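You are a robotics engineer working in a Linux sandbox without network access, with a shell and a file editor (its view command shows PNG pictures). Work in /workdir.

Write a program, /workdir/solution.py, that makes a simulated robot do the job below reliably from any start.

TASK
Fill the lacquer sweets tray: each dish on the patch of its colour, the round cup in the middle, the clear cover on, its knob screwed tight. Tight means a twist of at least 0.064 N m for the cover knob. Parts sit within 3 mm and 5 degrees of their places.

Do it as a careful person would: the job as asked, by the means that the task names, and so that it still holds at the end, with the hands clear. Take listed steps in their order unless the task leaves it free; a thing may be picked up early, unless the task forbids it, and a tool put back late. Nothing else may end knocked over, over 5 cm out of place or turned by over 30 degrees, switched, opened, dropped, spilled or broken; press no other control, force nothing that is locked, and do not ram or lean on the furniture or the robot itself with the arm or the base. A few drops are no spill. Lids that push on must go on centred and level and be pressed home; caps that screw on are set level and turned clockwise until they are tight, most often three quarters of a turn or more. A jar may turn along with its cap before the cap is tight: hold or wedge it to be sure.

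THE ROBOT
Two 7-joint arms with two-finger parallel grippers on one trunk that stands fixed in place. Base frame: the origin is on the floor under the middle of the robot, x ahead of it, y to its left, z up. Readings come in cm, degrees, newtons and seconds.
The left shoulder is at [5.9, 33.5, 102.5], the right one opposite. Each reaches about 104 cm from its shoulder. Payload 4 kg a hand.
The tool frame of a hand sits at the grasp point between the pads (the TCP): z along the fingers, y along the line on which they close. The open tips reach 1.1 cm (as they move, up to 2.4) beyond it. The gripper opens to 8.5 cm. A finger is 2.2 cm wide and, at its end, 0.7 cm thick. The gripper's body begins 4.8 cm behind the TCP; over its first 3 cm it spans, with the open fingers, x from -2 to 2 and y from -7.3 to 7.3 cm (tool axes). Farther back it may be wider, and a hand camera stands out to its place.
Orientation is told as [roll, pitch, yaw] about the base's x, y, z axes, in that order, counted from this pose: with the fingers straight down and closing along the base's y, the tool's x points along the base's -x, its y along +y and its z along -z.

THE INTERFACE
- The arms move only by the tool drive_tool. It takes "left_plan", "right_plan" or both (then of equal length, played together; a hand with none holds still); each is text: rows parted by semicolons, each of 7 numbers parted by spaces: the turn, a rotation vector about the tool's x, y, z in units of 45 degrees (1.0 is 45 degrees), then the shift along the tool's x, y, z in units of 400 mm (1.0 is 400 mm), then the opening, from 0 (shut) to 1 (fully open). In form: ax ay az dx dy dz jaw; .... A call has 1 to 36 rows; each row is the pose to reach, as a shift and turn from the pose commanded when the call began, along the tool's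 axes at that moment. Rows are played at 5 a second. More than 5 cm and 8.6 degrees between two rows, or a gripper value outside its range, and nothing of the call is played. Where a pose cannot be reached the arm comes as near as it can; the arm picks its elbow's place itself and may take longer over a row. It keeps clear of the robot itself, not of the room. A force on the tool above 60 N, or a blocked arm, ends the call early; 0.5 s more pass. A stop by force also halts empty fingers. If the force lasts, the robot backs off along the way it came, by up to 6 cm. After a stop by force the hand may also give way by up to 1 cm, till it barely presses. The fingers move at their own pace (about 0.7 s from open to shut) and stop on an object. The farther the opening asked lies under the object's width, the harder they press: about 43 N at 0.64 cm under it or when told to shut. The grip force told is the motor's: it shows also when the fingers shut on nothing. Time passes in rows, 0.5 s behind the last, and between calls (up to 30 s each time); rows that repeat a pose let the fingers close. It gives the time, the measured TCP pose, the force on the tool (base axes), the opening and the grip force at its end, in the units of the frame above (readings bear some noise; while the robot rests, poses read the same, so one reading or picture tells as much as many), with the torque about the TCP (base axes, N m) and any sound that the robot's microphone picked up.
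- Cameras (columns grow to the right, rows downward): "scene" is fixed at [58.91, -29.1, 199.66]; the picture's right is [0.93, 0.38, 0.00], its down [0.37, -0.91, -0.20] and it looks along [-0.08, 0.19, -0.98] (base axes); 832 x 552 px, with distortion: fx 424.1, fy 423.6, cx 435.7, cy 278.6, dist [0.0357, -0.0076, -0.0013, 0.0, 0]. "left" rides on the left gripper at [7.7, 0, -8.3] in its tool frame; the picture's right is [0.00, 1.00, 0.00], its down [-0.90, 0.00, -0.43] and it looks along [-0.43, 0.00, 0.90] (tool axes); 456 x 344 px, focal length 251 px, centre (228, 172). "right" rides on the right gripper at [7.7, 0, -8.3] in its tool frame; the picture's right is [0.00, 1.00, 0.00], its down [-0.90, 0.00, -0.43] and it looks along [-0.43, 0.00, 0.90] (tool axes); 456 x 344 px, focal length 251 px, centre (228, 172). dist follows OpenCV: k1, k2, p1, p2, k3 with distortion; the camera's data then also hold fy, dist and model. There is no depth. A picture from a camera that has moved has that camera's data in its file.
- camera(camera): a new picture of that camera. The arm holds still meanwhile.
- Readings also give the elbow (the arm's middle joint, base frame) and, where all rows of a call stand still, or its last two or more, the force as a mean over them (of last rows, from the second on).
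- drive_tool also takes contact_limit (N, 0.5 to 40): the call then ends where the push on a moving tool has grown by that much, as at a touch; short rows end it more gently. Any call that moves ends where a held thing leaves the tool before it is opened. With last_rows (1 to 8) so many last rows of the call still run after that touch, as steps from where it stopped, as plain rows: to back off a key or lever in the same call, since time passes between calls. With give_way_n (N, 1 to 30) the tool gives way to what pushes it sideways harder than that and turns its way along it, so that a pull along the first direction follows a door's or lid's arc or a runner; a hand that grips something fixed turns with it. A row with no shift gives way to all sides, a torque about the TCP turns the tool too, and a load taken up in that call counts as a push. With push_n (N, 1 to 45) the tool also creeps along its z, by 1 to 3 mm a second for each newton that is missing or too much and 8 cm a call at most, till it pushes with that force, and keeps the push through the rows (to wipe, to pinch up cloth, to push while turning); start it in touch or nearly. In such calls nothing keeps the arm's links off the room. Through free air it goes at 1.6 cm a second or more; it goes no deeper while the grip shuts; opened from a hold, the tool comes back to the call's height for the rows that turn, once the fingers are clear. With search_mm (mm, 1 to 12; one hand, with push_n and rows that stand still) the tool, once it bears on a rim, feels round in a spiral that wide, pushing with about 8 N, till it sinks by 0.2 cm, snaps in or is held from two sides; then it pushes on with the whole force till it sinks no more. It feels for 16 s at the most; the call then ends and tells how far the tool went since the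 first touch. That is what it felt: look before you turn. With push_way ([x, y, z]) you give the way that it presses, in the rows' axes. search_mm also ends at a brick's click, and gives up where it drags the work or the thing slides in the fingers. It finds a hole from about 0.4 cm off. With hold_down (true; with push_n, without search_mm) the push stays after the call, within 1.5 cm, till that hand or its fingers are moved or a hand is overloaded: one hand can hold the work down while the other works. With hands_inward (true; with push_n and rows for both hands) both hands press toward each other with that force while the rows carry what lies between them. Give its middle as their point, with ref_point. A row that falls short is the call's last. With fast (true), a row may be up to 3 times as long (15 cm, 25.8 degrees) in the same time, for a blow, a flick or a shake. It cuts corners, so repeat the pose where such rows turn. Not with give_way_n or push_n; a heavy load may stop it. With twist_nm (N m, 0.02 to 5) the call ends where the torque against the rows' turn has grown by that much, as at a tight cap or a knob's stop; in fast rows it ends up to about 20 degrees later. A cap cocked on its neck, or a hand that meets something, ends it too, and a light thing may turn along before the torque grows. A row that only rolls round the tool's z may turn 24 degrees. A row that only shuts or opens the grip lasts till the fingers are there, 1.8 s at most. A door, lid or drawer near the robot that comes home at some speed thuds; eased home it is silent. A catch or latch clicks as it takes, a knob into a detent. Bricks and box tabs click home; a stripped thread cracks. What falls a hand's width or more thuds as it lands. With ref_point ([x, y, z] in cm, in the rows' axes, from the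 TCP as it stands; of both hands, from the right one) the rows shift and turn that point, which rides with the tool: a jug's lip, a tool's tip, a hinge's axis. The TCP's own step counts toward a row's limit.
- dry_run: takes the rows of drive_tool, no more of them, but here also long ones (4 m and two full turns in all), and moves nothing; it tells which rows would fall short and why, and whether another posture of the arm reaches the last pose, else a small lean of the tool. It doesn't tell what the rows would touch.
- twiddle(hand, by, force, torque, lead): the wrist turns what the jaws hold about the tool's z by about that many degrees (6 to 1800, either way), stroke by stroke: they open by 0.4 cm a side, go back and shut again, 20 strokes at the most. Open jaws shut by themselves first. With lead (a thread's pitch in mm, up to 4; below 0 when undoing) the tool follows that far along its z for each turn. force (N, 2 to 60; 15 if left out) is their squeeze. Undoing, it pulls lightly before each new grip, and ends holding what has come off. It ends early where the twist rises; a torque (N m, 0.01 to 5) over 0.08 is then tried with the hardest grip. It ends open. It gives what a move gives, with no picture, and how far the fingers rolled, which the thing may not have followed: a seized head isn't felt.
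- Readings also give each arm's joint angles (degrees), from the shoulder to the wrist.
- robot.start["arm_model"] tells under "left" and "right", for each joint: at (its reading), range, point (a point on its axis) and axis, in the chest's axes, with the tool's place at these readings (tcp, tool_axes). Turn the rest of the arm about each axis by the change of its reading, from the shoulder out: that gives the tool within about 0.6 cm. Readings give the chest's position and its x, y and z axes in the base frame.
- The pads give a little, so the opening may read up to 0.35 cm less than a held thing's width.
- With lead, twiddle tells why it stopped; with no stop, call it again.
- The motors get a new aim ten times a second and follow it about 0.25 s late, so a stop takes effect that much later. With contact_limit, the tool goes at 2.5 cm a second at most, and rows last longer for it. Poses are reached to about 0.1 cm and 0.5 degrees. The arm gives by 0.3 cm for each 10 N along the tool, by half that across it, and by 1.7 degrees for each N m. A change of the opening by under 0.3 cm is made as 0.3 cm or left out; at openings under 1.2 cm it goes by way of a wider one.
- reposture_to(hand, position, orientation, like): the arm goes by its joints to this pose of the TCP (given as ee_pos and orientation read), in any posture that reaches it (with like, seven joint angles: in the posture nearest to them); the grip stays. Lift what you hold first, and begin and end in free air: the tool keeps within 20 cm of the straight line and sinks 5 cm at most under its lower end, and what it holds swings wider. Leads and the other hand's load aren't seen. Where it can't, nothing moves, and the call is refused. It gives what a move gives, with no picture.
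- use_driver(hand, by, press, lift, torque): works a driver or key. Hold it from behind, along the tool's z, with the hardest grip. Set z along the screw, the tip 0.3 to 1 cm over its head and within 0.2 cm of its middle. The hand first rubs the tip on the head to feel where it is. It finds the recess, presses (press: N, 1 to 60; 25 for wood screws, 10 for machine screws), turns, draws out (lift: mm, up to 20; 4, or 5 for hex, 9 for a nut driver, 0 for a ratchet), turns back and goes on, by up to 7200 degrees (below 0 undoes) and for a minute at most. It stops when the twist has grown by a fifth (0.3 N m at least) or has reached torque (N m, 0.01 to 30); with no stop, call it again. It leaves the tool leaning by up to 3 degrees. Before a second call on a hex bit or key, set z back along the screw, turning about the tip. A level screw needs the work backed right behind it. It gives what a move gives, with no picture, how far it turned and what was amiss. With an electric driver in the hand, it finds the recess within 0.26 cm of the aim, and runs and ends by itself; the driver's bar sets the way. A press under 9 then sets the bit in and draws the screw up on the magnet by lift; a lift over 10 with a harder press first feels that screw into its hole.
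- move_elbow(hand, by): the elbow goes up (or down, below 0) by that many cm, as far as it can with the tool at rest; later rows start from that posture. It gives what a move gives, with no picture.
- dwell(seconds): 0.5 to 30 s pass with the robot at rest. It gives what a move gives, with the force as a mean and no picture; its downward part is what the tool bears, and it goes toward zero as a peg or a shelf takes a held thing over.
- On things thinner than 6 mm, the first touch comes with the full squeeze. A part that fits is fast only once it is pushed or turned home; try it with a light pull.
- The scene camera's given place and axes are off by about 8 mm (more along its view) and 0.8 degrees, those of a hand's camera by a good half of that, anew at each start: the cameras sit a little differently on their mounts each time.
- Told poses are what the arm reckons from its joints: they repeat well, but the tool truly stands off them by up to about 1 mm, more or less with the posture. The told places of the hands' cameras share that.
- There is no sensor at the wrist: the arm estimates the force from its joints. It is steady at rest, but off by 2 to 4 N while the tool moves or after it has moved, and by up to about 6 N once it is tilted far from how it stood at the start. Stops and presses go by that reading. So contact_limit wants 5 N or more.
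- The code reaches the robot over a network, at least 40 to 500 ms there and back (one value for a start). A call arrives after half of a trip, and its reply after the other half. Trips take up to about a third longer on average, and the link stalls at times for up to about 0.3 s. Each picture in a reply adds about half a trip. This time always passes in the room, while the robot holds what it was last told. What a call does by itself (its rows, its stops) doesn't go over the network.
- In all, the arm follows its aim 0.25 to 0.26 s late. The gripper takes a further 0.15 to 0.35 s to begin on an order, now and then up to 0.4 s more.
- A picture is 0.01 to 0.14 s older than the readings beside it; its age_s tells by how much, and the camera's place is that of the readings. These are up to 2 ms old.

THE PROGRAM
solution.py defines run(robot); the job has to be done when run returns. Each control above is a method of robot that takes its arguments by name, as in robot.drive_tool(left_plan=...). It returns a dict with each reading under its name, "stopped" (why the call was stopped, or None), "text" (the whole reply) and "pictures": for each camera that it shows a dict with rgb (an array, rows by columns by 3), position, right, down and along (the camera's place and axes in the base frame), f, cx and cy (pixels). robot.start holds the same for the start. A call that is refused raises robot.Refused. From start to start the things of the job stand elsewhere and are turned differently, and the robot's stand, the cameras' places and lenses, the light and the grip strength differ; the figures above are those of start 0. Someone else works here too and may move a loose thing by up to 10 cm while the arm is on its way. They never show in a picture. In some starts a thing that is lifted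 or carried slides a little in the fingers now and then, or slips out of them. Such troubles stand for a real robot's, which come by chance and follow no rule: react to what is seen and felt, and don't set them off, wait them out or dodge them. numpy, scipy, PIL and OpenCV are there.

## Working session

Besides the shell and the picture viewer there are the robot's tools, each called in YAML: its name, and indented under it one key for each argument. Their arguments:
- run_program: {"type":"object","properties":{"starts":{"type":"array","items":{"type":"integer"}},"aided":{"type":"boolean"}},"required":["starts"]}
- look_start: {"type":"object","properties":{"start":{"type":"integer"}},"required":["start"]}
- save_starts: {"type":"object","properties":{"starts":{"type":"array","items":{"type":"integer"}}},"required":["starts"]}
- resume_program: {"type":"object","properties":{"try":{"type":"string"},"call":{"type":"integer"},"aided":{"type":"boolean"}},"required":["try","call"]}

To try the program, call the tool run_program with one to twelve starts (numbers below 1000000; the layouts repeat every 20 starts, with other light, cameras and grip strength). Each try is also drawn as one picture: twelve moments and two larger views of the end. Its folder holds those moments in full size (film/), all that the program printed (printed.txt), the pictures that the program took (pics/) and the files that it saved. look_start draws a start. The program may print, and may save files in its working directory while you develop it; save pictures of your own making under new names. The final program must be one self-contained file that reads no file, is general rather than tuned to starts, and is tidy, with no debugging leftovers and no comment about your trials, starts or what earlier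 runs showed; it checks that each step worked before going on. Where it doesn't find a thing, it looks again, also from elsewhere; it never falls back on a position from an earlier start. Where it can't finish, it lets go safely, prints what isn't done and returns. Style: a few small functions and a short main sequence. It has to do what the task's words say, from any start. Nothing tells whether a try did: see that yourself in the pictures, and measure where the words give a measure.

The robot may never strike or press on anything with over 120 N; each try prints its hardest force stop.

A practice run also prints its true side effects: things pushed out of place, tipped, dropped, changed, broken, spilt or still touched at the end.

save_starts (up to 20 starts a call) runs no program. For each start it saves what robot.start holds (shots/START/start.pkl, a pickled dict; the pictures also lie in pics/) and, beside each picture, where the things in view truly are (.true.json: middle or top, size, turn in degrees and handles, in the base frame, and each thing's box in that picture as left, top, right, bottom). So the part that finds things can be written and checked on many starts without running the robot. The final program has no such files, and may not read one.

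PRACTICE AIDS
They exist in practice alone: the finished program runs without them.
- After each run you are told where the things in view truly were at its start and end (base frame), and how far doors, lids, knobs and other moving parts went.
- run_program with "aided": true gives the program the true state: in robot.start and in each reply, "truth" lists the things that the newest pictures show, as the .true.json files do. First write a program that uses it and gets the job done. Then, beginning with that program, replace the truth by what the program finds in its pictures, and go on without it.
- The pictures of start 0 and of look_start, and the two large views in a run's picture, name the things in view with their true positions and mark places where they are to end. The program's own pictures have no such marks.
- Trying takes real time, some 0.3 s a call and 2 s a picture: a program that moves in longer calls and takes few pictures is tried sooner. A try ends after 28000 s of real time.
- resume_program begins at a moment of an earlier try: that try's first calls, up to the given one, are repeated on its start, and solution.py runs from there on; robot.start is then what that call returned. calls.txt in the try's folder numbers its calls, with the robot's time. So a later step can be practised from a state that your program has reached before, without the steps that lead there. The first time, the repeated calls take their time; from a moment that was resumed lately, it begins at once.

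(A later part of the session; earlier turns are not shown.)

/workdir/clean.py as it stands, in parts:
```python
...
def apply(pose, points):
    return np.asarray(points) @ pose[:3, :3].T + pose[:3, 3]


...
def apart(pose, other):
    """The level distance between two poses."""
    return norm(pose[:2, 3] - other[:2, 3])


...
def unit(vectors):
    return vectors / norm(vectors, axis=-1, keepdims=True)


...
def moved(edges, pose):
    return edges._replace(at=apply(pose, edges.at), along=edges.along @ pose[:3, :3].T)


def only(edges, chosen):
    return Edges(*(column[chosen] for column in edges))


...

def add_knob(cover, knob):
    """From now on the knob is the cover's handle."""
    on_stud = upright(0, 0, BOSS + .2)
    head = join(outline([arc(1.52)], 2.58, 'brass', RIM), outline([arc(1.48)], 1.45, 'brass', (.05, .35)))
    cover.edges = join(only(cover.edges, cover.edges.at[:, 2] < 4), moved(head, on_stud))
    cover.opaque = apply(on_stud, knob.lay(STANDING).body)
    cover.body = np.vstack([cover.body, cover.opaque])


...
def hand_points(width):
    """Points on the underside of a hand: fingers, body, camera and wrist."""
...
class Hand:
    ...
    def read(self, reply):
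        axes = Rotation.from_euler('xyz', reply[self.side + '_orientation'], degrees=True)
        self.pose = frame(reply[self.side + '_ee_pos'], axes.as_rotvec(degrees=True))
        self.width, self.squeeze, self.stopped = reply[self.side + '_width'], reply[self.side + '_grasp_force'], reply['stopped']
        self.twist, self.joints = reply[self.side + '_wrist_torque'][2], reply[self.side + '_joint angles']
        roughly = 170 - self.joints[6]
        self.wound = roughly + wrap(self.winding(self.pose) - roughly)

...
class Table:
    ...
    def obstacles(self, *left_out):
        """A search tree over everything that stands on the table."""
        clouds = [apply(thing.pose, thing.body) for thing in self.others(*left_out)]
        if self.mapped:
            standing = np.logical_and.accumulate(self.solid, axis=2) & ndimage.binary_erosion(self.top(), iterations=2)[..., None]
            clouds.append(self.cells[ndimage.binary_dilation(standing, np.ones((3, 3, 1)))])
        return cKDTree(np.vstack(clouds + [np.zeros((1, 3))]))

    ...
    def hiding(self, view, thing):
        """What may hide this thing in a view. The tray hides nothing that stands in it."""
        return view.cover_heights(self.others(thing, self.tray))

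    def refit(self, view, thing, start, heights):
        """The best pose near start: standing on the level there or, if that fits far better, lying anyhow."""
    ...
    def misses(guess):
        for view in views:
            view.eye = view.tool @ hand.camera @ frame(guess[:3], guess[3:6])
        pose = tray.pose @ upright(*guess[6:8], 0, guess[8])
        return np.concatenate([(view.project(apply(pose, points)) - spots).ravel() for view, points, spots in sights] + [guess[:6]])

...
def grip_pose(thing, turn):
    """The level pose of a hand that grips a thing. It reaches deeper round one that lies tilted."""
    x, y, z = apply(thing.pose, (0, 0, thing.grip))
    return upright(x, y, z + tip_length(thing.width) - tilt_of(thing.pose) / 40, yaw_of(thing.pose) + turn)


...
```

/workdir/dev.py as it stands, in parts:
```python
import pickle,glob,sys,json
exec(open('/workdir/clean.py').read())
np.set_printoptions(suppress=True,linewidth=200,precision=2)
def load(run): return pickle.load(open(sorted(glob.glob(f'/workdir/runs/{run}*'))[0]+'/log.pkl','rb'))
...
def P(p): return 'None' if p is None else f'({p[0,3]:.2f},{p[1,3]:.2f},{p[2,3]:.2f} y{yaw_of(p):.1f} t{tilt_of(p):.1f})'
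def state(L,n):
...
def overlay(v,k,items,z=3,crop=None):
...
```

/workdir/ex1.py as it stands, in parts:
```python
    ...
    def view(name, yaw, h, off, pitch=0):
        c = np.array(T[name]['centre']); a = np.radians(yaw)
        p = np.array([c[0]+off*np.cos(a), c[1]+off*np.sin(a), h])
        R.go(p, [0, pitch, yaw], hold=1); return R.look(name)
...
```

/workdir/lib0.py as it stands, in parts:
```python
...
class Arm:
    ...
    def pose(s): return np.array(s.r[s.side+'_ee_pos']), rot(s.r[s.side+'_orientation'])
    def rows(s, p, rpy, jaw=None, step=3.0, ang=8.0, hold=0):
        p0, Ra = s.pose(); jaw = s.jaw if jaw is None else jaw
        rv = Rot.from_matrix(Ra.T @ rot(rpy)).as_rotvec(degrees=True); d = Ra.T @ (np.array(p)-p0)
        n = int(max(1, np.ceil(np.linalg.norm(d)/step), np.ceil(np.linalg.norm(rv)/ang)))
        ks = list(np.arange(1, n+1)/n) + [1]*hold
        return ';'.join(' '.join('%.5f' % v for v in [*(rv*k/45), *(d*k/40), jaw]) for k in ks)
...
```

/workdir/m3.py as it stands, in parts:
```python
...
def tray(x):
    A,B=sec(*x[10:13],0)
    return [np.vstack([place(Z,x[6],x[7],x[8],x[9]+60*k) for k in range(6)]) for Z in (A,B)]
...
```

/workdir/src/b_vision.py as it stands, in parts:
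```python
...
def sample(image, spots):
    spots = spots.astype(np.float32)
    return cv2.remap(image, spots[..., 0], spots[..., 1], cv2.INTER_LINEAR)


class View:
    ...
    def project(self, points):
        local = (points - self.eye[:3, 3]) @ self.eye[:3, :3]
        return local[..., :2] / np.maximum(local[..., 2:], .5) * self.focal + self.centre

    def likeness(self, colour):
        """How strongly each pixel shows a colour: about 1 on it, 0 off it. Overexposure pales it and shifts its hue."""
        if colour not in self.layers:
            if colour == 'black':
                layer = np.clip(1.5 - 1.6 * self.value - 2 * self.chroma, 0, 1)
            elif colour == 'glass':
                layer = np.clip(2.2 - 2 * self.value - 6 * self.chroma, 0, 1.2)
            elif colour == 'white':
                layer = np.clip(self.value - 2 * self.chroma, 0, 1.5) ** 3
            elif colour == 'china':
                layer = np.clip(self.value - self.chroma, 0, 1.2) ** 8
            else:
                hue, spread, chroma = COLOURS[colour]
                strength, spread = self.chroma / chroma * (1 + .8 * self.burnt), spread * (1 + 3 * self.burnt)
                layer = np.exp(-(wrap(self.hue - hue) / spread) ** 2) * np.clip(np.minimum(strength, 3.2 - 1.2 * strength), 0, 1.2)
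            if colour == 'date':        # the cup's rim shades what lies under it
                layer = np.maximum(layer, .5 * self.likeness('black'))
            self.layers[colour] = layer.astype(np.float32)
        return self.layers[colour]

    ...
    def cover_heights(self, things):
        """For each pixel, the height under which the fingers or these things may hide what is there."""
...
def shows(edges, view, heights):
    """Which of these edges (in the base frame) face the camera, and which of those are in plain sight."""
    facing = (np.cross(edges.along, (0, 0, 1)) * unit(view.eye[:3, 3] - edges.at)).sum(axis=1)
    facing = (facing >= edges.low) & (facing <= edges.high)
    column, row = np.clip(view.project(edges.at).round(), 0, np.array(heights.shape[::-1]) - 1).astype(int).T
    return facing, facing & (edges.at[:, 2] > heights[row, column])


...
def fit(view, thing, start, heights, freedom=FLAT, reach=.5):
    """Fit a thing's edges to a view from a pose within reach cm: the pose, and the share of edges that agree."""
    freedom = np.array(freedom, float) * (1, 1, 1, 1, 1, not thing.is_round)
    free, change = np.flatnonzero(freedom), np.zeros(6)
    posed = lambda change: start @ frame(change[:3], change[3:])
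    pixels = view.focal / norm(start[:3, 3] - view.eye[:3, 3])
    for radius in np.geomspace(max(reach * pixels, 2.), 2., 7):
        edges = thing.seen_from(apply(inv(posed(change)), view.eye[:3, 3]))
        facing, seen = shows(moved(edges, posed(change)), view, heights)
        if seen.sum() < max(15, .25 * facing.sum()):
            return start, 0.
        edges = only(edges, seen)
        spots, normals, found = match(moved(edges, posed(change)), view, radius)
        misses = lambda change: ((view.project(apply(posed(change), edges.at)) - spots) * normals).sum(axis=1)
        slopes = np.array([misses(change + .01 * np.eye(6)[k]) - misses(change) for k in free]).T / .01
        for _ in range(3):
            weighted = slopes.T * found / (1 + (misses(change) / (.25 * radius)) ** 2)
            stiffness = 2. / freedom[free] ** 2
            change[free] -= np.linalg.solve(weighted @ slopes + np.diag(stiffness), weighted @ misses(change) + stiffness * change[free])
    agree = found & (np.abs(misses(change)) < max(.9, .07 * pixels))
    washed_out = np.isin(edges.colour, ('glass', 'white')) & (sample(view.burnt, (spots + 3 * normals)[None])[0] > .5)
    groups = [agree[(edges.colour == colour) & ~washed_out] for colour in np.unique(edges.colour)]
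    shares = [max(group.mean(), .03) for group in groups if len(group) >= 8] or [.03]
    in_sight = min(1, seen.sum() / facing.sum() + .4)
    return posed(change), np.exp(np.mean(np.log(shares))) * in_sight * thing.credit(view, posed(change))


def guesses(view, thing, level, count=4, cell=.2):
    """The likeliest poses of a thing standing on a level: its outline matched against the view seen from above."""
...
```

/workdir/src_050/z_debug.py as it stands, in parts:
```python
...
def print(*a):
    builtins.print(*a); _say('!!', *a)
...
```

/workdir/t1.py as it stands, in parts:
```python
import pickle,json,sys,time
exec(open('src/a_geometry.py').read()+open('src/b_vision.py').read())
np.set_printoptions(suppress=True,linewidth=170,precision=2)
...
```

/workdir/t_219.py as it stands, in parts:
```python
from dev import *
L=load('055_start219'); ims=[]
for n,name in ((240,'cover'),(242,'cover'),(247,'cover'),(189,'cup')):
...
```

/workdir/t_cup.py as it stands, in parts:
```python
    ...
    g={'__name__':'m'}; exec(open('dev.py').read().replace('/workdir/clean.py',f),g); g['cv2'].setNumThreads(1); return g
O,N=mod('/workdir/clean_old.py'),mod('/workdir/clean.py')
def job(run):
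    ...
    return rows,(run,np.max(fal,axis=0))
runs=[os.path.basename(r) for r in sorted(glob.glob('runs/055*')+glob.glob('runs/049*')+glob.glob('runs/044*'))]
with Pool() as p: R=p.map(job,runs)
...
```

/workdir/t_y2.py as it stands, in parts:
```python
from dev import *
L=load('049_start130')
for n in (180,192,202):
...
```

```bash
cd /workdir && cat > t_v.py <<'E'
from dev import *
ims=[]
for run,n,name in (('044_start102',256,'cover'),('044_start102',305,'cover'),('055_start276',315,'cover'),('055_start219',422,'cover')):
    L=load(run); t,v,k=state(L,n); c=getattr(t,name); H=t.hiding(v,c)
    p,s=t.refit(v,c,c.pose,H); print(run,n,P(p),s,P(k['hand']))
    ims.append(overlay(v,k,[(c,p,H)],2))
for run in ('055_start284','049_start130'):
    L=load(run); true=[k for k in L['looks'] if k['load']=='cup'][0]; tp=L['looks'][L['looks'].index(true)-1]['poses']['cup']; best=(0,)
    for k in L['looks'][:16]:
        t,v,_=state(L,k['n']); H=t.hiding(v,t.cup)
        for g in guesses(v,t.cup,82.):
            q,s=t.refit(v,t.cup,g,H)
            if apart(q,tp)>11 and s>best[0]: best=(s,overlay(v,k,[(t.cup,q,H)],2),P(q),k['n'])
    print(run,best[0],best[2:]); ims.append(best[1])
cv2.imwrite('v/s.png',cv2.resize(np.vstack([np.hstack(ims[i:i+2]) for i in (0,2,4)]),None,fx=.8,fy=.8,interpolation=cv2.INTER_AREA))
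E
rm -f v/s.png; python t_v.py
```

```text
044_start102 256 (50.44,-3.86,82.80 y4.4 t0.0) 0.22924714973515736 (50.56,-3.89,99.00 y177.1 t0.1)
044_start102 305 (50.56,-3.60,82.80 y4.4 t0.0) 0.2984800724292217 (50.58,-3.73,104.03 y-1.6 t0.4)
055_start276 315 (49.24,1.67,82.80 y100.8 t0.0) 0.14993712027416017 (48.84,2.04,98.95 y-95.7 t0.1)
055_start219 422 (55.29,-31.68,82.00 y0.0 t0.0) 0.5316455696202531 (55.16,-31.57,98.94 y-60.6 t0.2)
055_start284 0.5951190357119042 ('(77.95,54.90,82.00 y0.0 t0.0)', 20)
049_start130 0.5354795526016659 ('(69.37,59.19,82.00 y0.0 t0.0)', 19)
```

View /workdir/v/s.png

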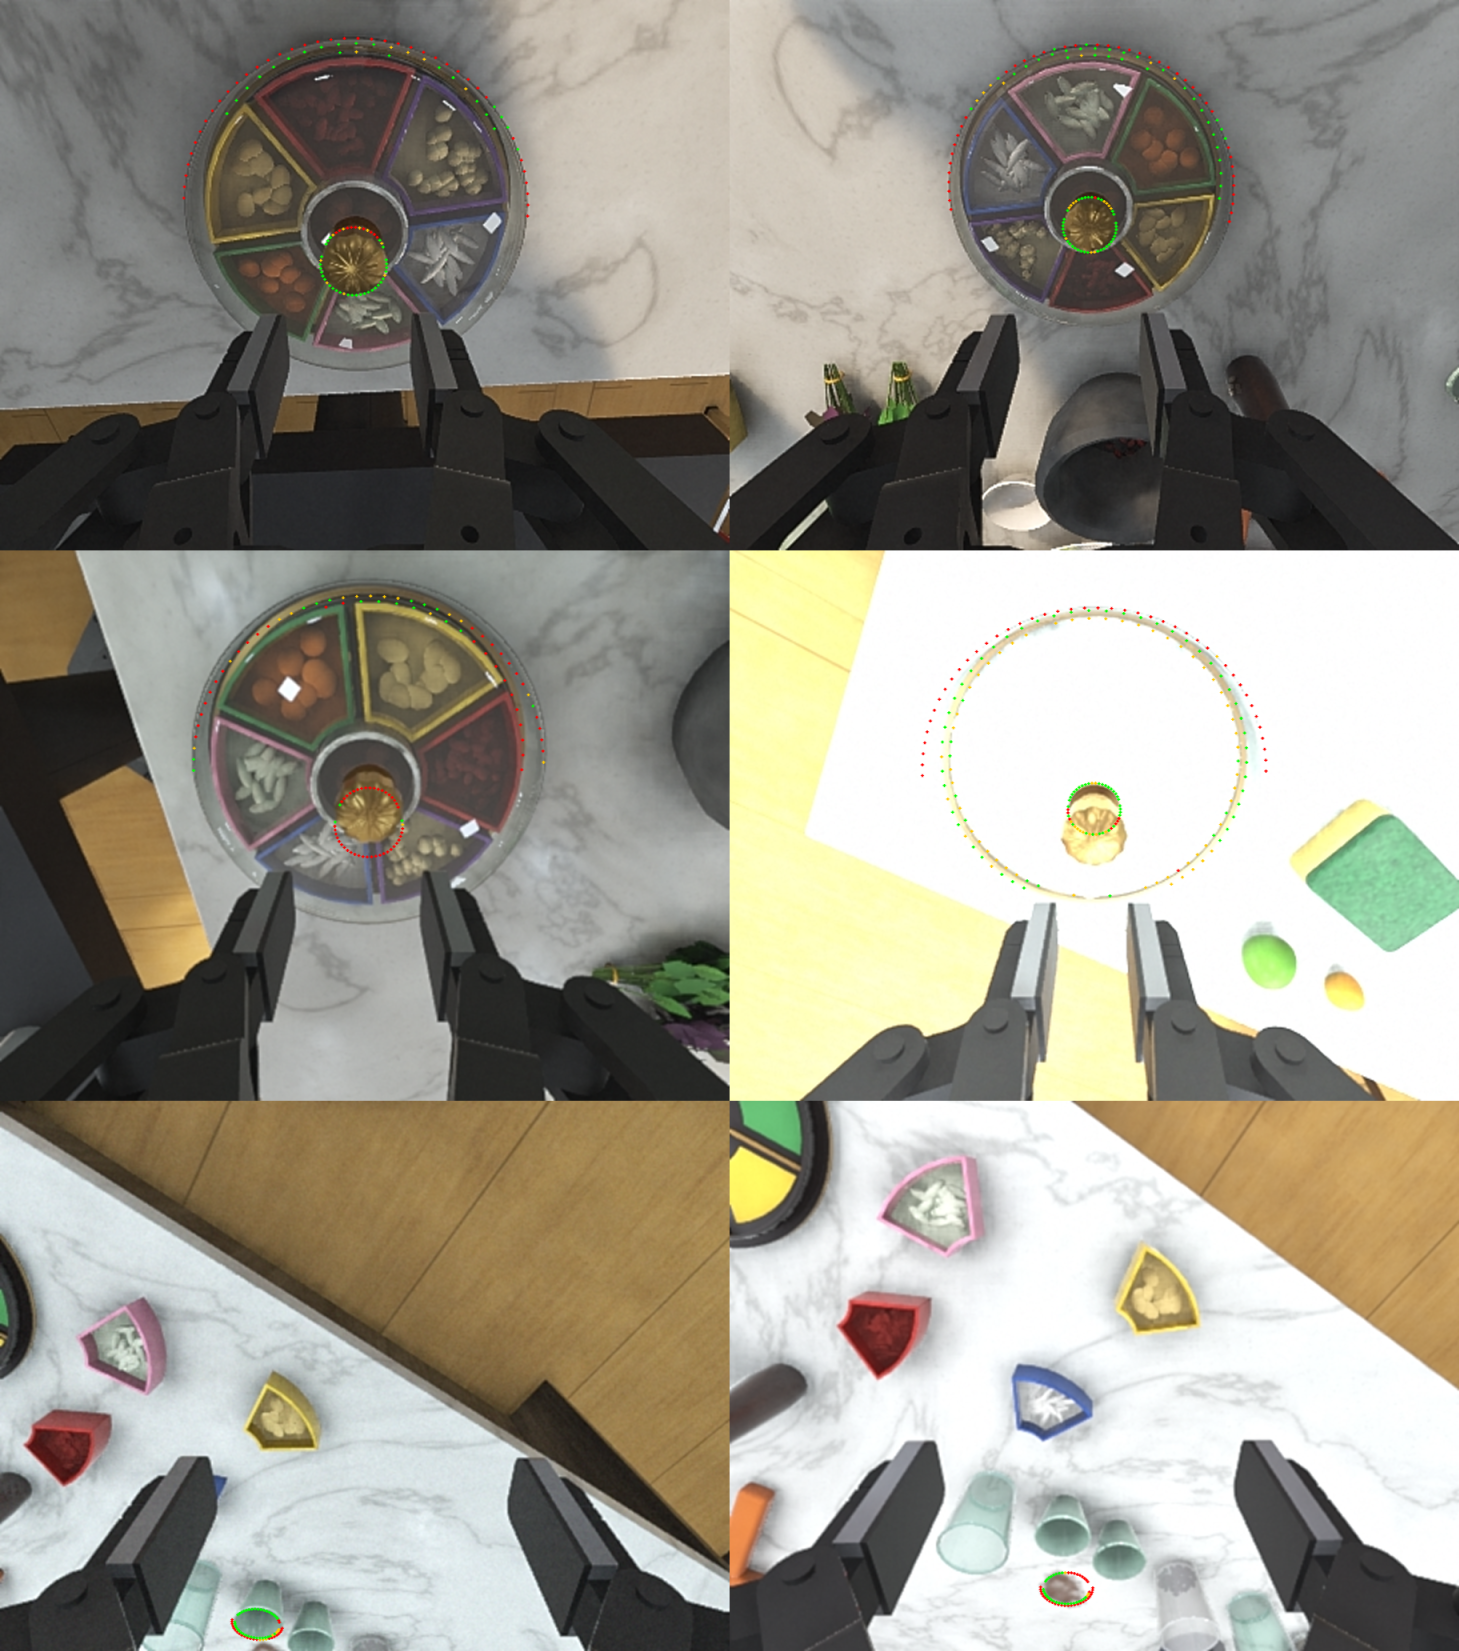

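```bash
cd /workdir && cat t_rev.py | head -50; cat > t_d.py <<'E'
from dev import *
for run,ns in (('055_start231',(206,210,214,198)),):
    L=load(run)
    for n in ns:
        t,v,k=state(L,n); c=t.cup; H=t.hiding(v,c); p,s=t.refit(v,c,c.pose,H)
        e=moved(c.edges,p); f,se=shows(e,v,H); e=only(e,se&(e.colour=='date'))
        sp=v.project(e.at); nm=unit(v.project(e.at+.01*e.along)-sp)[:,::-1]*(-1,1)
        for d in (1.5,2.5): print(n,d,'val',sample(v.value,(sp-d*nm)[None])[0].round(2),'chr',sample(v.chroma,(sp-d*nm)[None])[0].round(2))
E
python t_d.py
```

```text
# benchmark of the seat check on logged overhead views
from dev import *
import collections
from multiprocessing import Pool
WHITE=int(sys.argv[1]) if len(sys.argv)>1 else 0
def one(r):
    L=pickle.load(open(r+'/log.pkl','rb')); res=collections.defaultdict(list); white=[]
    for k in L['looks']:
        tp=k['poses']['tray']
        if tp is None or k['load'] or k['hand'][2,3]<98 or apart(k['hand'],tp)>3 or k['rests'].get('cover') is not None: continue
        seated=[i for i,c in enumerate(PATCHES) if k['rests'][c+' dish'] is not None or r.endswith('130') and c=='yellow' and k['n']>158]
        if not seated or apart(k['poses']['cover'],tp)<15: continue
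        if WHITE and not r.endswith('130'):
            t,v,k=state(L,k['n']); w=np.median(k['pic']['rgb']/np.maximum(v.rgb,1e-3))
            k['pic']['rgb']=np.clip(k['pic']['rgb']*(WHITE/w),0,255).astype(np.uint8)
        t,v,k=state(L,k['n']); t.solid,t.mapped=L['solid'],True
        if not t.spot(v,t.tray,.45): continue
        white.append(np.median(k['pic']['rgb']/np.maximum(v.rgb,1e-3)))
        for i in seated+[6]*(k['rests']['cup'] is not None):
            g=t.things[1+i]; g.touched=True; seat=t.tray.pose@g.seat
            p,s=t.refit(v,g,seat,t.hiding(v,g)); res[g.name].append((*(inv(seat)@p)[:2,3],s,k['n']))
    return r[5:],max(white),dict(res)
if __name__=='__main__':
    runs=sorted(glob.glob('runs/04[349]_*'))+sorted(glob.glob('runs/05*'))
    out=Pool(2).map(one,runs); tot=collections.defaultdict(list)
    for r,w,res in out:
        bad=[]
        for name,a in res.items():
            a=np.array(a); d=norm(a[:,:2]-np.median(a[:,:2],0),axis=1); tot[name]+=list(np.c_[d,a[:,2],norm(a[:,:2],axis=1)])
            bad+=[f'{name[:3]}{int(x[3])}({x[0]:.2f},{x[1]:.2f} s{x[2]:.2f})' for x,e in zip(a,d) if e>.13 or x[2]<.7 or norm(x[:2])>.25]
        if bad and not WHITE: print(r,f'white {w:.0f}',*bad[:30])
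    for name,a in tot.items():
        a=np.array(a); print(name,len(a),f'rms {np.sqrt((a[:,0]**2).mean()):.3f} out {(a[:,0]>.13).sum()} score {a[:,1].mean():.3f} low {(a[:,1]<.75).sum()} far {(a[:,2]>.25).sum()}')
206 1.5 val [0.28 0.29 0.28 0.23 0.2  0.19 0.21 0.23 0.24 0.25 0.22 0.23] chr [0.06 0.06 0.05 0.04 0.02 0.02 0.01 0.03 0.02 0.01 0.01 0.01]
206 2.5 val [0.26 0.26 0.24 0.2  0.18 0.16 0.18 0.18 0.17 0.16 0.15 0.14] chr [0.1  0.11 0.09 0.07 0.05 0.05 0.05 0.05 0.04 0.03 0.03 0.02]
210 1.5 val [0.26 0.31 0.28 0.29 0.21 0.21 0.21 0.22 0.27 0.26 0.25 0.23] chr [0.05 0.06 0.05 0.04 0.02 0.02 0.02 0.02 0.02 0.01 0.01 0.01]
210 2.5 val [0.26 0.26 0.24 0.22 0.17 0.17 0.18 0.16 0.17 0.17 0.16 0.15] chr [0.1  0.1  0.09 0.07 0.05 0.05 0.05 0.05 0.03 0.03 0.03 0.03]
214 1.5 val [0.29 0.29 0.28 0.24 0.22 0.21 0.23 0.25 0.23 0.24 0.23 0.25] chr [0.06 0.06 0.05 0.04 0.02 0.02 0.02 0.02 0.01 0.02 0.02 0.01]
214 2.5 val [0.27 0.26 0.25 0.23 0.18 0.18 0.18 0.18 0.17 0.17 0.16 0.15] chr [0.1  0.1  0.1  0.08 0.05 0.05 0.04 0.04 0.04 0.04 0.03 0.03]
198 1.5 val [0.26 0.28 0.29 0.26 0.24 0.22 0.21 0.2  0.24 0.22 0.23] chr [0.05 0.05 0.07 0.04 0.04 0.03 0.02 0.01 0.01 0.01 0.01]
198 2.5 val [0.24 0.24 0.25 0.21 0.2  0.18 0.17 0.15 0.15 0.14 0.14] chr [0.1  0.09 0.1  0.07 0.07 0.06 0.05 0.04 0.03 0.03 0.02]
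```

```bash
cd /workdir && python - <<'E'
p='src/b_vision.py'; s=open(p).read()
s=s.replace("layer = np.maximum(layer, .5 * self.likeness('black'))","layer = np.maximum(layer, np.clip(2 - 5 * self.value, 0, .6))")
open(p,'w').write(s)
E
./build.sh; cat > t_cov.py <<'E'
import pickle,glob,sys,os,numpy as np
from multiprocessing import Pool
OLD="layer = np.clip(2.2 - 2 * self.value - 6 * self.chroma, 0, 1.2)"
def mod(new):
    src=open('clean.py').read(); assert OLD in src
    g={'__name__':'m'}; exec(open('dev.py').read().replace("open('/workdir/clean.py').read()","SRC"),g:=dict(g,SRC=src.replace(OLD,new))); g['cv2'].setNumThreads(1); return g
loc=lambda k:f"self.value / cv2.dilate(cv2.blur(self.value, (3, 3)) + .01, np.ones(({k}, {k})))"
V=[OLD]+[f"layer = np.clip({a} - {b} * {loc(k)} - {c} * np.maximum(self.saturation - {d}, 0), 0, 1.2)" for a,b,k,c,d in eval(sys.argv[1])]
MS=[mod(v) for v in V]; O=MS[0]
def job(run):
    L=O['load'](run); rows=[]
    for i,k in enumerate(L['looks']):
        p=k['poses'].get('cover')
        if p is None or np.hypot(*(p[:2,3]-k['hand'][:2,3]))>6: continue
        held=k['load']=='cover'; on=not held and O['apart'](p,k['poses']['tray'])<2
        if on: p=k['poses']['tray']@O['upright'](0,0,.8)
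        r=[]
        for M in MS:
            t,v,_=M['state'](L,k['n']); th=t.cover
            if held: q,s=max((M['fit'](v,th,p,v.cover_heights([]),M['HELD'],rr) for rr in (.15,.5)),key=lambda x:x[1])
            else: q,s=t.refit(v,th,p,t.hiding(v,th))
            r.append((s,*q[:3,3],M['tilt_of'](q)))
        rows.append((run,k['n'],2 if held else int(on),np.array(r)))
    return rows
runs=[os.path.basename(r) for r in sorted(glob.glob('runs/055*')+glob.glob('runs/049*')+glob.glob('runs/04[34]*'))]
with Pool() as p: rows=[r for x in p.map(job,runs) for r in x]
pickle.dump(rows,open('cov.pkl','wb'))
for kind,name in enumerate(('table','tray','held')):
    a=np.array([r[3] for r in rows if r[2]==kind]); print(name,len(a))
    for j,v in enumerate(V):
        d=np.linalg.norm(a[:,j,1:3]-a[:,0,1:3],axis=1)[a[:,0,0]>.55]
        print('  ',j,'pct',np.percentile(a[:,j,0],[2,5,25,50]).round(2),'low',(a[:,j,0]<.55).sum(),'shift',np.percentile(d,[50,95,100]).round(3),'tilted',(a[:,j,4]>1).sum())
E
time python t_cov.py "[(2.1,2,9,6,0),(2.1,2,9,6,.1),(2.1,2,15,6,.1),(3.05,3,9,6,.12),(2.0,2,7,4,.12)]"
```

```text
1177 clean.py
table 237
   0 pct [0.56 0.67 0.81 0.91] low 5 shift [0. 0. 0.] tilted 1
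   1 pct [0.56 0.67 0.8  0.89] low 5 shift [0.   0.01 0.01] tilted 1
   2 pct [0.54 0.65 0.82 0.91] low 6 shift [0.   0.01 0.05] tilted 0
   3 pct [0.54 0.67 0.82 0.92] low 7 shift [0.   0.01 0.05] tilted 0
   4 pct [0.55 0.67 0.83 0.92] low 6 shift [0.   0.01 0.05] tilted 0
   5 pct [0.56 0.67 0.82 0.92] low 5 shift [0.   0.01 0.05] tilted 0
tray 200
   0 pct [0.39 0.5  0.71 0.77] low 12 shift [0. 0. 0.] tilted 4
   1 pct [0.41 0.56 0.7  0.76] low 10 shift [0.   0.01 0.03] tilted 3
   2 pct [0.59 0.62 0.72 0.77] low 4 shift [0.   0.01 0.1 ] tilted 3
   3 pct [0.56 0.62 0.71 0.77] low 4 shift [0.   0.01 0.03] tilted 3
   4 pct [0.58 0.62 0.72 0.77] low 1 shift [0.   0.01 0.1 ] tilted 2
   5 pct [0.59 0.63 0.72 0.77] low 0 shift [0.   0.01 0.03] tilted 3
held 100
   0 pct [0.64 0.66 0.7  0.76] low 1 shift [0. 0. 0.] tilted 0
   1 pct [0.63 0.66 0.7  0.76] low 0 shift [0.   0.   0.01] tilted 0
   2 pct [0.67 0.67 0.7  0.77] low 0 shift [0.   0.   0.01] tilted 0
   3 pct [0.65 0.67 0.7  0.77] low 0 shift [0.   0.   0.01] tilted 0
   4 pct [0.66 0.68 0.7  0.77] low 0 shift [0.   0.   0.01] tilted 0
   5 pct [0.67 0.68 0.7  0.77] low 0 shift [0.   0.   0.01] tilted 0
real	1m2.720s
user	1m56.792s
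sys	0m0.906s
```

```bash
cd /workdir && python - <<'E'
p='src/b_vision.py'; s=open(p).read()
s=s.replace("""                layer = np.clip(2.2 - 2 * self.value - 6 * self.chroma, 0, 1.2)
""","""                beside = cv2.dilate(cv2.blur(self.value, (3, 3)) + .01, np.ones((7, 7)))
                layer = np.clip(2 - 2 * self.value / beside - 4 * np.maximum(self.saturation - .12, 0), 0, 1.2)
""")
s=s.replace("""    agree = found & (np.abs(misses(change)) < max(.9, .07 * pixels))
    washed_out = np.isin(edges.colour, ('glass', 'white')) & (sample(view.burnt, (spots + 3 * normals)[None])[0] > .5)
""","""    glare = sample(view.burnt, (spots + 3 * normals)[None])[0]      # it eats into an outline, and hides a pale one
    agree = found & (np.abs(misses(change)) < max(.9, .07 * pixels) + .5 * glare)
    washed_out = np.isin(edges.colour, ('glass', 'white')) & (glare > .5)
""")
open(p,'w').write(s)
E
./build.sh; python t_cup.py | head -40; cat > t_false.py <<'E'
import pickle,glob,sys,os,numpy as np
from multiprocessing import Pool
def mod(f):
    g={'__name__':'m'}; exec(open('dev.py').read().replace('/workdir/clean.py',f),g); g['cv2'].setNumThreads(1); return g
O,N=mod('/workdir/clean_old.py'),mod('/workdir/clean.py')
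def job(run):
    L=O['load'](run); out=[]; last=L['looks'][-1]
    true=[k for k in L['looks'] if k['load']=='cup'][0]; tp=L['looks'][L['looks'].index(true)-1]['poses']['cup']
    for M in (O,N):
        cup=(0,0); cov=(0,0)
        for k in L['looks']:
            t,v,_=M['state'](L,k['n'])
            if k['n']<true['n']:
                H=t.hiding(v,t.cup)
                for g in M['guesses'](v,t.cup,82.,2):
                    if M['apart'](g,tp)>11:
                        q,s=t.refit(v,t.cup,g,H)
                        if M['apart'](q,tp)>11: cup=max(cup,(round(s,2),k['n']))
            if t.cover.pose is not None and not k['load'] and M['apart'](t.cover.pose,t.tray.pose)>15 and M['apart'](k['hand'],t.tray.pose)<4:
                if 'knob' in k['poses']: M['add_knob'](t.cover,t.knob)
                t.cover.pose=t.tray.pose@t.cover.seat
                q,s=t.refit(v,t.cover,t.cover.pose,t.hiding(v,t.cover)); cov=max(cov,(round(s,2),k['n']))
        out+=[cup,cov]
    return run,out
runs=[os.path.basename(r) for r in sorted(glob.glob('runs/055*')+glob.glob('runs/049*'))]
with Pool() as p:
    for r in p.map(job,runs): print(r[0],[tuple(map(float,x)) for x in r[1]])
E
python t_false.py
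```

```text
1179 clean.py
cup 403 old pct [0.17 0.36 0.81 0.93] new [0.55 0.71 0.89 0.93] below .55 41 5
cover 339 old pct [0.13 0.15 0.71 0.81] new [0.56 0.64 0.76 0.85] below .55 54 3
('044_start102', 256, 'cover') [0.23 0.02 0.   0.57 0.04 0.  ]
('044_start102', 258, 'cover') [0.22 0.02 0.   0.57 0.03 0.  ]
('044_start105', 248, 'cup') [0.17 0.04 0.   0.49 0.04 0.  ]
('044_start115', 300, 'cover') [0.57 0.05 0.   0.55 0.05 0.  ]
('044_start118', 295, 'cover') [0.59 0.45 0.   0.6  0.45 0.  ]
('044_start120', 245, 'cup') [0.4  0.04 0.   0.4  0.04 0.  ]
('049_start121', 206, 'cover') [0.03 0.92 0.   0.04 0.5  0.  ]
('049_start123', 306, 'cover') [0.8  0.32 0.86 0.6  0.34 0.  ]
('055_start207', 195, 'cover') [0.03 0.38 0.   0.04 0.35 0.  ]
('055_start219', 214, 'cup') [0.57 0.03 0.   0.54 0.03 0.  ]
('055_start219', 216, 'cup') [0.56 0.02 0.   0.55 0.02 0.  ]
('055_start219', 223, 'cup') [0.47 0.08 0.   0.57 0.08 0.  ]
('055_start219', 228, 'cup') [0.61 0.06 0.   0.58 0.06 0.  ]
('055_start231', 314, 'cup') [0.17 0.01 0.   0.17 0.01 0.  ]
('055_start231', 317, 'cup') [ 0.15  0.03  0.    0.56  1.06 18.9 ]
('055_start276', 315, 'cover') [0.15 0.18 0.   0.17 0.17 0.  ]
false old, true old, false new, true new
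044_start102 [0.3  0.98 0.3  0.97]
044_start103 [0.38 0.95 0.38 0.95]
044_start105 [0.35 0.94 0.35 0.94]
044_start106 [0.36 0.83 0.36 0.83]
044_start107 [0.4 1.  0.4 1. ]
044_start109 [0.31 0.95 0.23 0.95]
044_start110 [0.38 0.93 0.38 0.93]
044_start112 [0.44 0.95 0.35 0.95]
044_start114 [0.35 0.99 0.35 0.99]
044_start115 [0.26 0.97 0.26 0.97]
044_start118 [0.39 0.91 0.37 0.91]
044_start120 [0.32 0.84 0.32 0.84]
049_start121 [0.39 0.86 0.39 0.88]
049_start122 [0.42 0.85 0.42 0.85]
049_start123 [0.33 1.   0.38 1.  ]
049_start124 [0.42 0.84 0.42 0.84]
049_start125 [0.41 1.   0.41 1.  ]
049_start126 [0.37 0.89 0.37 0.92]
049_start127 [0.37 1.   0.35 1.  ]
049_start128 [0.32 0.87 0.32 0.87]
049_start129 [0.38 0.97 0.38 0.97]
049_start121 [(0.36, 74.0), (0.15, 113.0), (0.36, 74.0), (0.14, 174.0)]
049_start122 [(0.42, 9.0), (0.13, 168.0), (0.37, 16.0), (0.15, 168.0)]
049_start123 [(0.33, 19.0), (0.12, 161.0), (0.38, 22.0), (0.13, 161.0)]
049_start124 [(0.29, 12.0), (0.11, 57.0), (0.29, 12.0), (0.11, 213.0)]
049_start125 [(0.41, 9.0), (0.14, 98.0), (0.41, 9.0), (0.11, 98.0)]
049_start126 [(0.37, 1.0), (0.1, 216.0), (0.37, 1.0), (0.1, 265.0)]
049_start127 [(0.35, 1.0), (0.13, 121.0), (0.35, 1.0), (0.12, 121.0)]
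049_start128 [(0.32, 19.0), (0.15, 153.0), (0.32, 19.0), (0.17, 153.0)]
049_start129 [(0.32, 22.0), (0.1, 179.0), (0.28, 13.0), (0.12, 140.0)]
049_start130 [(0.49, 10.0), (0.18, 192.0), (0.54, 19.0), (0.21, 262.0)]
049_start131 [(0.38, 19.0), (0.13, 94.0), (0.28, 24.0), (0.11, 94.0)]
049_start132 [(0.44, 55.0), (0.14, 55.0), (0.44, 55.0), (0.11, 117.0)]
055_start207 [(0.36, 21.0), (0.1, 143.0), (0.36, 21.0), (0.11, 143.0)]
055_start213 [(0.49, 1.0), (0.15, 115.0), (0.49, 1.0), (0.13, 138.0)]
055_start215 [(0.23, 95.0), (0.15, 114.0), (0.38, 9.0), (0.14, 95.0)]
055_start217 [(0.33, 1.0), (0.18, 119.0), (0.41, 16.0), (0.21, 119.0)]
055_start219 [(0.41, 20.0), (0.16, 221.0), (0.43, 23.0), (0.1, 137.0)]
055_start222 [(0.39, 22.0), (0.14, 118.0), (0.51, 30.0), (0.16, 118.0)]
055_start231 [(0.4, 30.0), (0.16, 94.0), (0.42, 30.0), (0.15, 94.0)]
055_start235 [(0.37, 9.0), (0.13, 96.0), (0.37, 9.0), (0.14, 154.0)]
055_start251 [(0.43, 19.0), (0.12, 94.0), (0.28, 22.0), (0.16, 156.0)]
055_start276 [(0.32, 22.0), (0.16, 108.0), (0.24, 26.0), (0.15, 108.0)]
055_start284 [(0.3, 23.0), (0.14, 56.0), (0.3, 23.0), (0.14, 56.0)]
055_start297 [(0.43, 16.0), (0.1, 157.0), (0.43, 16.0), (0.1, 157.0)]
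```

```bash
cd /workdir && cat > t_v.py <<'E'
from dev import *
ims=[]
for run,n,name in (('044_start105',248,'cup'),('044_start120',245,'cup'),('055_start231',314,'cup'),('055_start231',317,'cup'),('055_start219',214,'cup'),('055_start219',223,'cup')):
    L=load(run); t,v,k=state(L,n); c=getattr(t,name); H=t.hiding(v,c)
    p,s=fit(v,c,c.pose,H); print(run,n,P(p),s,P(k['hand']))
    x,y=v.project(apply(p,(0,0,4.4))).astype(int)
    ims.append(overlay(v,k,[(c,p,H)],4,(x-60,y-55,x+60,y+55)))
    e=moved(c.edges,p); f,se=shows(e,v,H); e=only(e,se&(e.colour=='date'))
    sp=v.project(e.at); nm=unit(v.project(e.at+.01*e.along)-sp)[:,::-1]*(-1,1)
    if len(sp): print('val',sample(v.value,(sp-1.5*nm)[None])[0].round(2),'chr',sample(v.chroma,(sp-1.5*nm)[None])[0].round(2))
cv2.imwrite('v/s.png',np.vstack([np.hstack(ims[i:i+3]) for i in (0,3)]))
E
rm -f v/s.png; python t_v.py
```

```text
044_start105 248 (57.94,1.55,82.80 y1.6 t0.0) 0.4930066485916347 (57.90,1.52,95.68 y74.7 t0.1)
val [0.41 0.41 0.42 0.41 0.41 0.38 0.39 0.38] chr [0.03 0.02 0.03 0.02 0.02 0.02 0.02 0.01]
044_start120 245 (61.48,3.22,82.80 y2.0 t0.0) 0.3991548210581714 (61.41,3.18,93.46 y13.6 t0.1)
val [0.42 0.41 0.41 0.43 0.43 0.42 0.45 0.46 0.43 0.47] chr [0.01 0.01 0.   0.01 0.01 0.02 0.03 0.03 0.02 0.02]
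055_start231 314 (57.50,-1.57,82.80 y-4.2 t0.0) 0.17091087243294228 (57.39,-1.57,95.60 y64.7 t0.1)
val [0.43 0.46 0.43 0.43 0.44 0.46 0.46 0.44] chr [0.02 0.03 0.03 0.03 0.03 0.02 0.03 0.04]
055_start231 317 (57.50,-1.61,82.80 y-4.1 t0.0) 0.15079030560011403 (57.46,-1.57,93.15 y64.7 t0.4)
val [0.46 0.43 0.44 0.48 0.48 0.48 0.49 0.47 0.44 0.48] chr [0.03 0.03 0.03 0.02 0.03 0.03 0.02 0.02 0.03 0.03]
055_start219 214 (52.56,13.43,82.76 y25.2 t0.4) 0.5192307692307693 (52.40,13.33,98.94 y25.3 t0.4)
val [0.4  0.39 0.39 0.38 0.36 0.37] chr [0.12 0.12 0.12 0.1  0.09 0.1 ]
055_start219 223 (52.44,13.53,82.80 y2.4 t0.0) 0.5833333333333334 (52.44,13.43,99.00 y145.2 t0.2)
val [0.41 0.52 0.5  0.45 0.43 0.38] chr [0.14 0.2  0.19 0.15 0.13 0.11]
```

View /workdir/v/s.png

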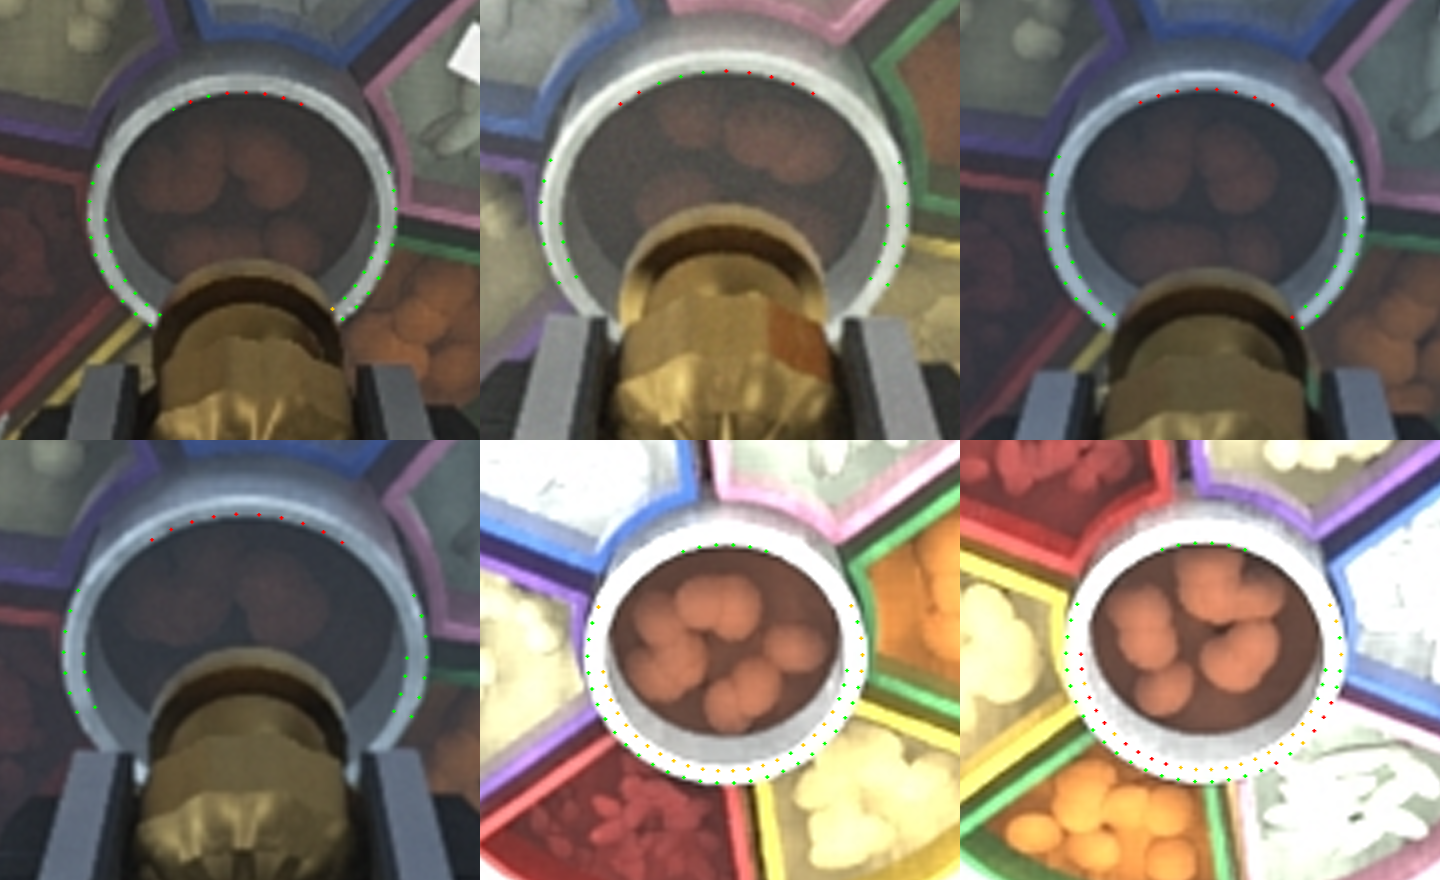

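```bash
cd /workdir && python - <<'E'
p='src/b_vision.py'; s=open(p).read()
s=s.replace("""    glare = sample(view.burnt, (spots + 3 * normals)[None])[0]      # it eats into an outline, and hides a pale one
    agree = found & (np.abs(misses(change)) < max(.9, .07 * pixels) + .5 * glare)
    washed_out = np.isin(edges.colour, ('glass', 'white')) & (glare > .5)
""","""    glare = sample(view.burnt, spots + np.multiply.outer((3, -2), normals))     # it shifts an edge, and hides a pale one
    agree = found & (np.abs(misses(change)) < max(.9, .07 * pixels) + .5 * glare.max(axis=0))
    washed_out = np.isin(edges.colour, ('glass', 'white')) & (glare[0] > .5)
""")
open(p,'w').write(s)
E
./build.sh; python t_cup.py | grep -v "^0[45]"; python t_rev.py | tail -12 | cut -c1-300; cat > t_room.py <<'E'
# how near the hand's body came to the map at each grip
from dev import *
import os
for r in sorted(glob.glob('runs/055*')+glob.glob('runs/049*')+glob.glob('runs/04[34]*')):
    L=pickle.load(open(r+'/log.pkl','rb')); out=[]
    for a,b in zip(L['looks'],L['looks'][1:]):
        if b['load'] and not a['load']:
            t,v,k=state(L,a['n']); t.solid,t.mapped=L['solid'],True
            th=[x for x in t.things if x.name==b['load']][0]; th.pose=th.pose
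            if apart(th.pose,a['hand'])>1.5: continue
            g=a['hand'].copy(); g[2,3]=grip_pose(th,0)[2,3]
            d=t.obstacles(th).query(apply(g,hand_points(a['width'])))[0]
            out.append((round(d[12:].min(),1),round(d[:12].min(),1),th.name[:3]))
    print(os.path.basename(r),[(float(a),float(b),c) for a,b,c in sorted(out)[:2]])
E
python t_room.py | awk '{printf "%s | ", $0; if (NR%2==0) print ""}'
```

```text
1179 clean.py
cup 403 old pct [0.17 0.36 0.81 0.93] new [0.6  0.72 0.89 0.93] below .55 41 3
cover 339 old pct [0.13 0.15 0.71 0.81] new [0.56 0.64 0.76 0.85] below .55 54 3
('044_start102', 256, 'cover') [0.23 0.02 0.   0.57 0.04 0.  ]
('044_start102', 258, 'cover') [0.22 0.02 0.   0.57 0.03 0.  ]
('044_start105', 248, 'cup') [0.17 0.04 0.   0.49 0.04 0.  ]
('044_start115', 300, 'cover') [0.57 0.05 0.   0.55 0.05 0.  ]
('044_start118', 295, 'cover') [0.59 0.45 0.   0.6  0.45 0.  ]
('044_start120', 245, 'cup') [0.4  0.04 0.   0.4  0.04 0.  ]
('049_start121', 206, 'cover') [0.03 0.92 0.   0.04 0.5  0.  ]
('049_start123', 306, 'cover') [0.8  0.32 0.86 0.6  0.34 0.  ]
('055_start207', 195, 'cover') [0.03 0.38 0.   0.04 0.35 0.  ]
('055_start231', 314, 'cup') [0.17 0.01 0.   0.17 0.01 0.  ]
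('055_start231', 317, 'cup') [ 0.15  0.03  0.    0.56  1.06 18.9 ]
('055_start276', 315, 'cover') [0.15 0.18 0.   0.17 0.17 0.  ]
false old, true old, false new, true new
044_start107 white 203 pin141(0.20,-0.22 s1.00)
055_start219 white 255 pin214(0.19,0.18 s0.66) pin216(-0.02,0.03 s0.19) pin219(-0.34,-0.16 s0.78) pin221(-0.21,0.04 s0.68) pin223(-0.25,0.01 s0.60) pin225(-0.28,0.05 s0.17) pin228(0.03,0.38 s0.57) pin230(-0.24,-0.01 s0.67)
055_start222 white 183 gre182(0.11,0.30 s0.94) red180(-0.07,-0.03 s0.65)
purple dish 408 rms 0.028 out 0 score 0.975 low 0 far 0
green dish 396 rms 0.033 out 1 score 0.970 low 0 far 1
red dish 293 rms 0.028 out 0 score 0.969 low 3 far 0
pink dish 319 rms 0.048 out 8 score 0.980 low 7 far 6
blue dish 213 rms 0.018 out 0 score 0.982 low 0 far 0
yellow dish 202 rms 0.029 out 0 score 0.989 low 2 far 0
cup 102 rms 0.019 out 0 score 0.994 low 0 far 0
043_start55 [(2.5, 3.5, 'gre'), (2.5, 9.4, 'blu')] | 043_start56 [(3.6, 5.6, 'red'), (3.9, 6.0, 'cup')] | 
043_start57 [(1.9, 5.2, 'pur'), (4.2, 4.3, 'gre')] | 043_start58 [(3.1, 3.9, 'gre'), (3.3, 9.4, 'blu')] | 
043_start59 [(3.7, 6.6, 'red'), (4.7, 3.1, 'pin')] | 043_start61 [(2.7, 5.4, 'blu'), (4.2, 4.3, 'kno')] | 
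043_start64 [(3.2, 1.2, 'gre'), (3.5, 3.7, 'red')] | 043_start66 [(4.3, 3.2, 'gre'), (5.4, 2.2, 'pin')] | 
043_start68 [(3.1, 3.2, 'gre'), (4.5, 5.2, 'kno')] | 043_start71 [(3.6, 3.9, 'cup'), (4.7, 8.0, 'blu')] | 
043_start73 [(3.1, 4.0, 'gre'), (4.0, 3.9, 'cup')] | 043_start80 [(2.2, 4.5, 'gre'), (2.5, 4.7, 'red')] | 
044_start102 [(3.6, 1.3, 'gre'), (4.4, 6.0, 'red')] | 044_start103 [(3.6, 6.2, 'red'), (4.5, 5.3, 'gre')] | 
044_start105 [(0.5, 2.2, 'gre'), (2.9, 1.5, 'blu')] | 044_start106 [(4.1, 3.1, 'gre'), (5.4, 3.8, 'pin')] | 
044_start107 [(2.4, 4.4, 'gre'), (4.0, 5.0, 'blu')] | 044_start109 [(3.4, 5.6, 'red'), (4.0, 3.1, 'pur')] | 
044_start110 [(3.1, 5.1, 'gre'), (4.7, 5.5, 'red')] | 044_start112 [(2.8, 5.7, 'red'), (4.0, 0.6, 'gre')] | 
044_start114 [(5.4, 2.1, 'gre'), (5.4, 4.0, 'pur')] | 044_start115 [(2.5, 3.5, 'gre'), (4.2, 9.6, 'blu')] | 
044_start118 [(1.5, 9.5, 'blu'), (4.0, 0.9, 'pur')] | 044_start120 [(2.1, 4.4, 'gre'), (2.5, 4.6, 'red')] | 
049_start121 [(2.9, 5.6, 'blu'), (4.3, 4.4, 'kno')] | 049_start122 [(1.7, 3.0, 'pur'), (3.8, 1.1, 'pur')] | 
049_start123 [(3.3, 5.7, 'red'), (4.9, 4.4, 'kno')] | 049_start124 [(3.6, 3.8, 'red'), (4.0, 1.1, 'gre')] | 
049_start125 [(0.4, 2.4, 'gre'), (2.8, 1.6, 'blu')] | 049_start126 [(4.1, 3.1, 'gre'), (5.4, 3.8, 'pin')] | 
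049_start127 [(2.4, 4.5, 'gre'), (5.4, 3.9, 'yel')] | 049_start128 [(3.2, 3.4, 'gre'), (4.2, 7.2, 'red')] | 
049_start129 [(3.5, 5.6, 'red'), (4.0, 3.0, 'pur')] | 049_start130 [(3.7, 5.0, 'gre'), (4.0, 0.7, 'yel')] | 
049_start131 [(4.4, 4.0, 'cup'), (4.7, 1.9, 'blu')] | 049_start132 [(4.2, 3.5, 'gre'), (5.6, 4.7, 'blu')] | 
055_start207 [(3.6, 5.6, 'gre'), (5.5, 4.2, 'pin')] | 055_start213 [(2.1, 1.7, 'blu'), (2.2, 4.1, 'gre')] | 
055_start215 [(2.6, 9.4, 'blu'), (3.2, 3.6, 'gre')] | 055_start217 [(2.0, 4.7, 'pur'), (4.3, 4.4, 'gre')] | 
055_start219 [(0.2, 4.4, 'kno'), (0.3, 4.3, 'kno')] | 055_start222 [(4.4, 5.8, 'red'), (5.4, 1.2, 'gre')] | 
055_start231 [(3.5, 4.6, 'cup'), (4.2, 5.7, 'cup')] | 055_start235 [(1.7, 9.5, 'blu'), (2.6, 4.0, 'gre')] | 
055_start251 [(4.2, 5.0, 'cup'), (4.6, 8.0, 'blu')] | 055_start276 [(0.6, 0.6, 'red'), (2.9, 5.9, 'cup')] | 
055_start284 [(2.9, 0.7, 'yel'), (3.6, 3.9, 'red')] | 055_start297 [(2.7, 4.8, 'pur'), (4.2, 4.3, 'gre')] | 
```

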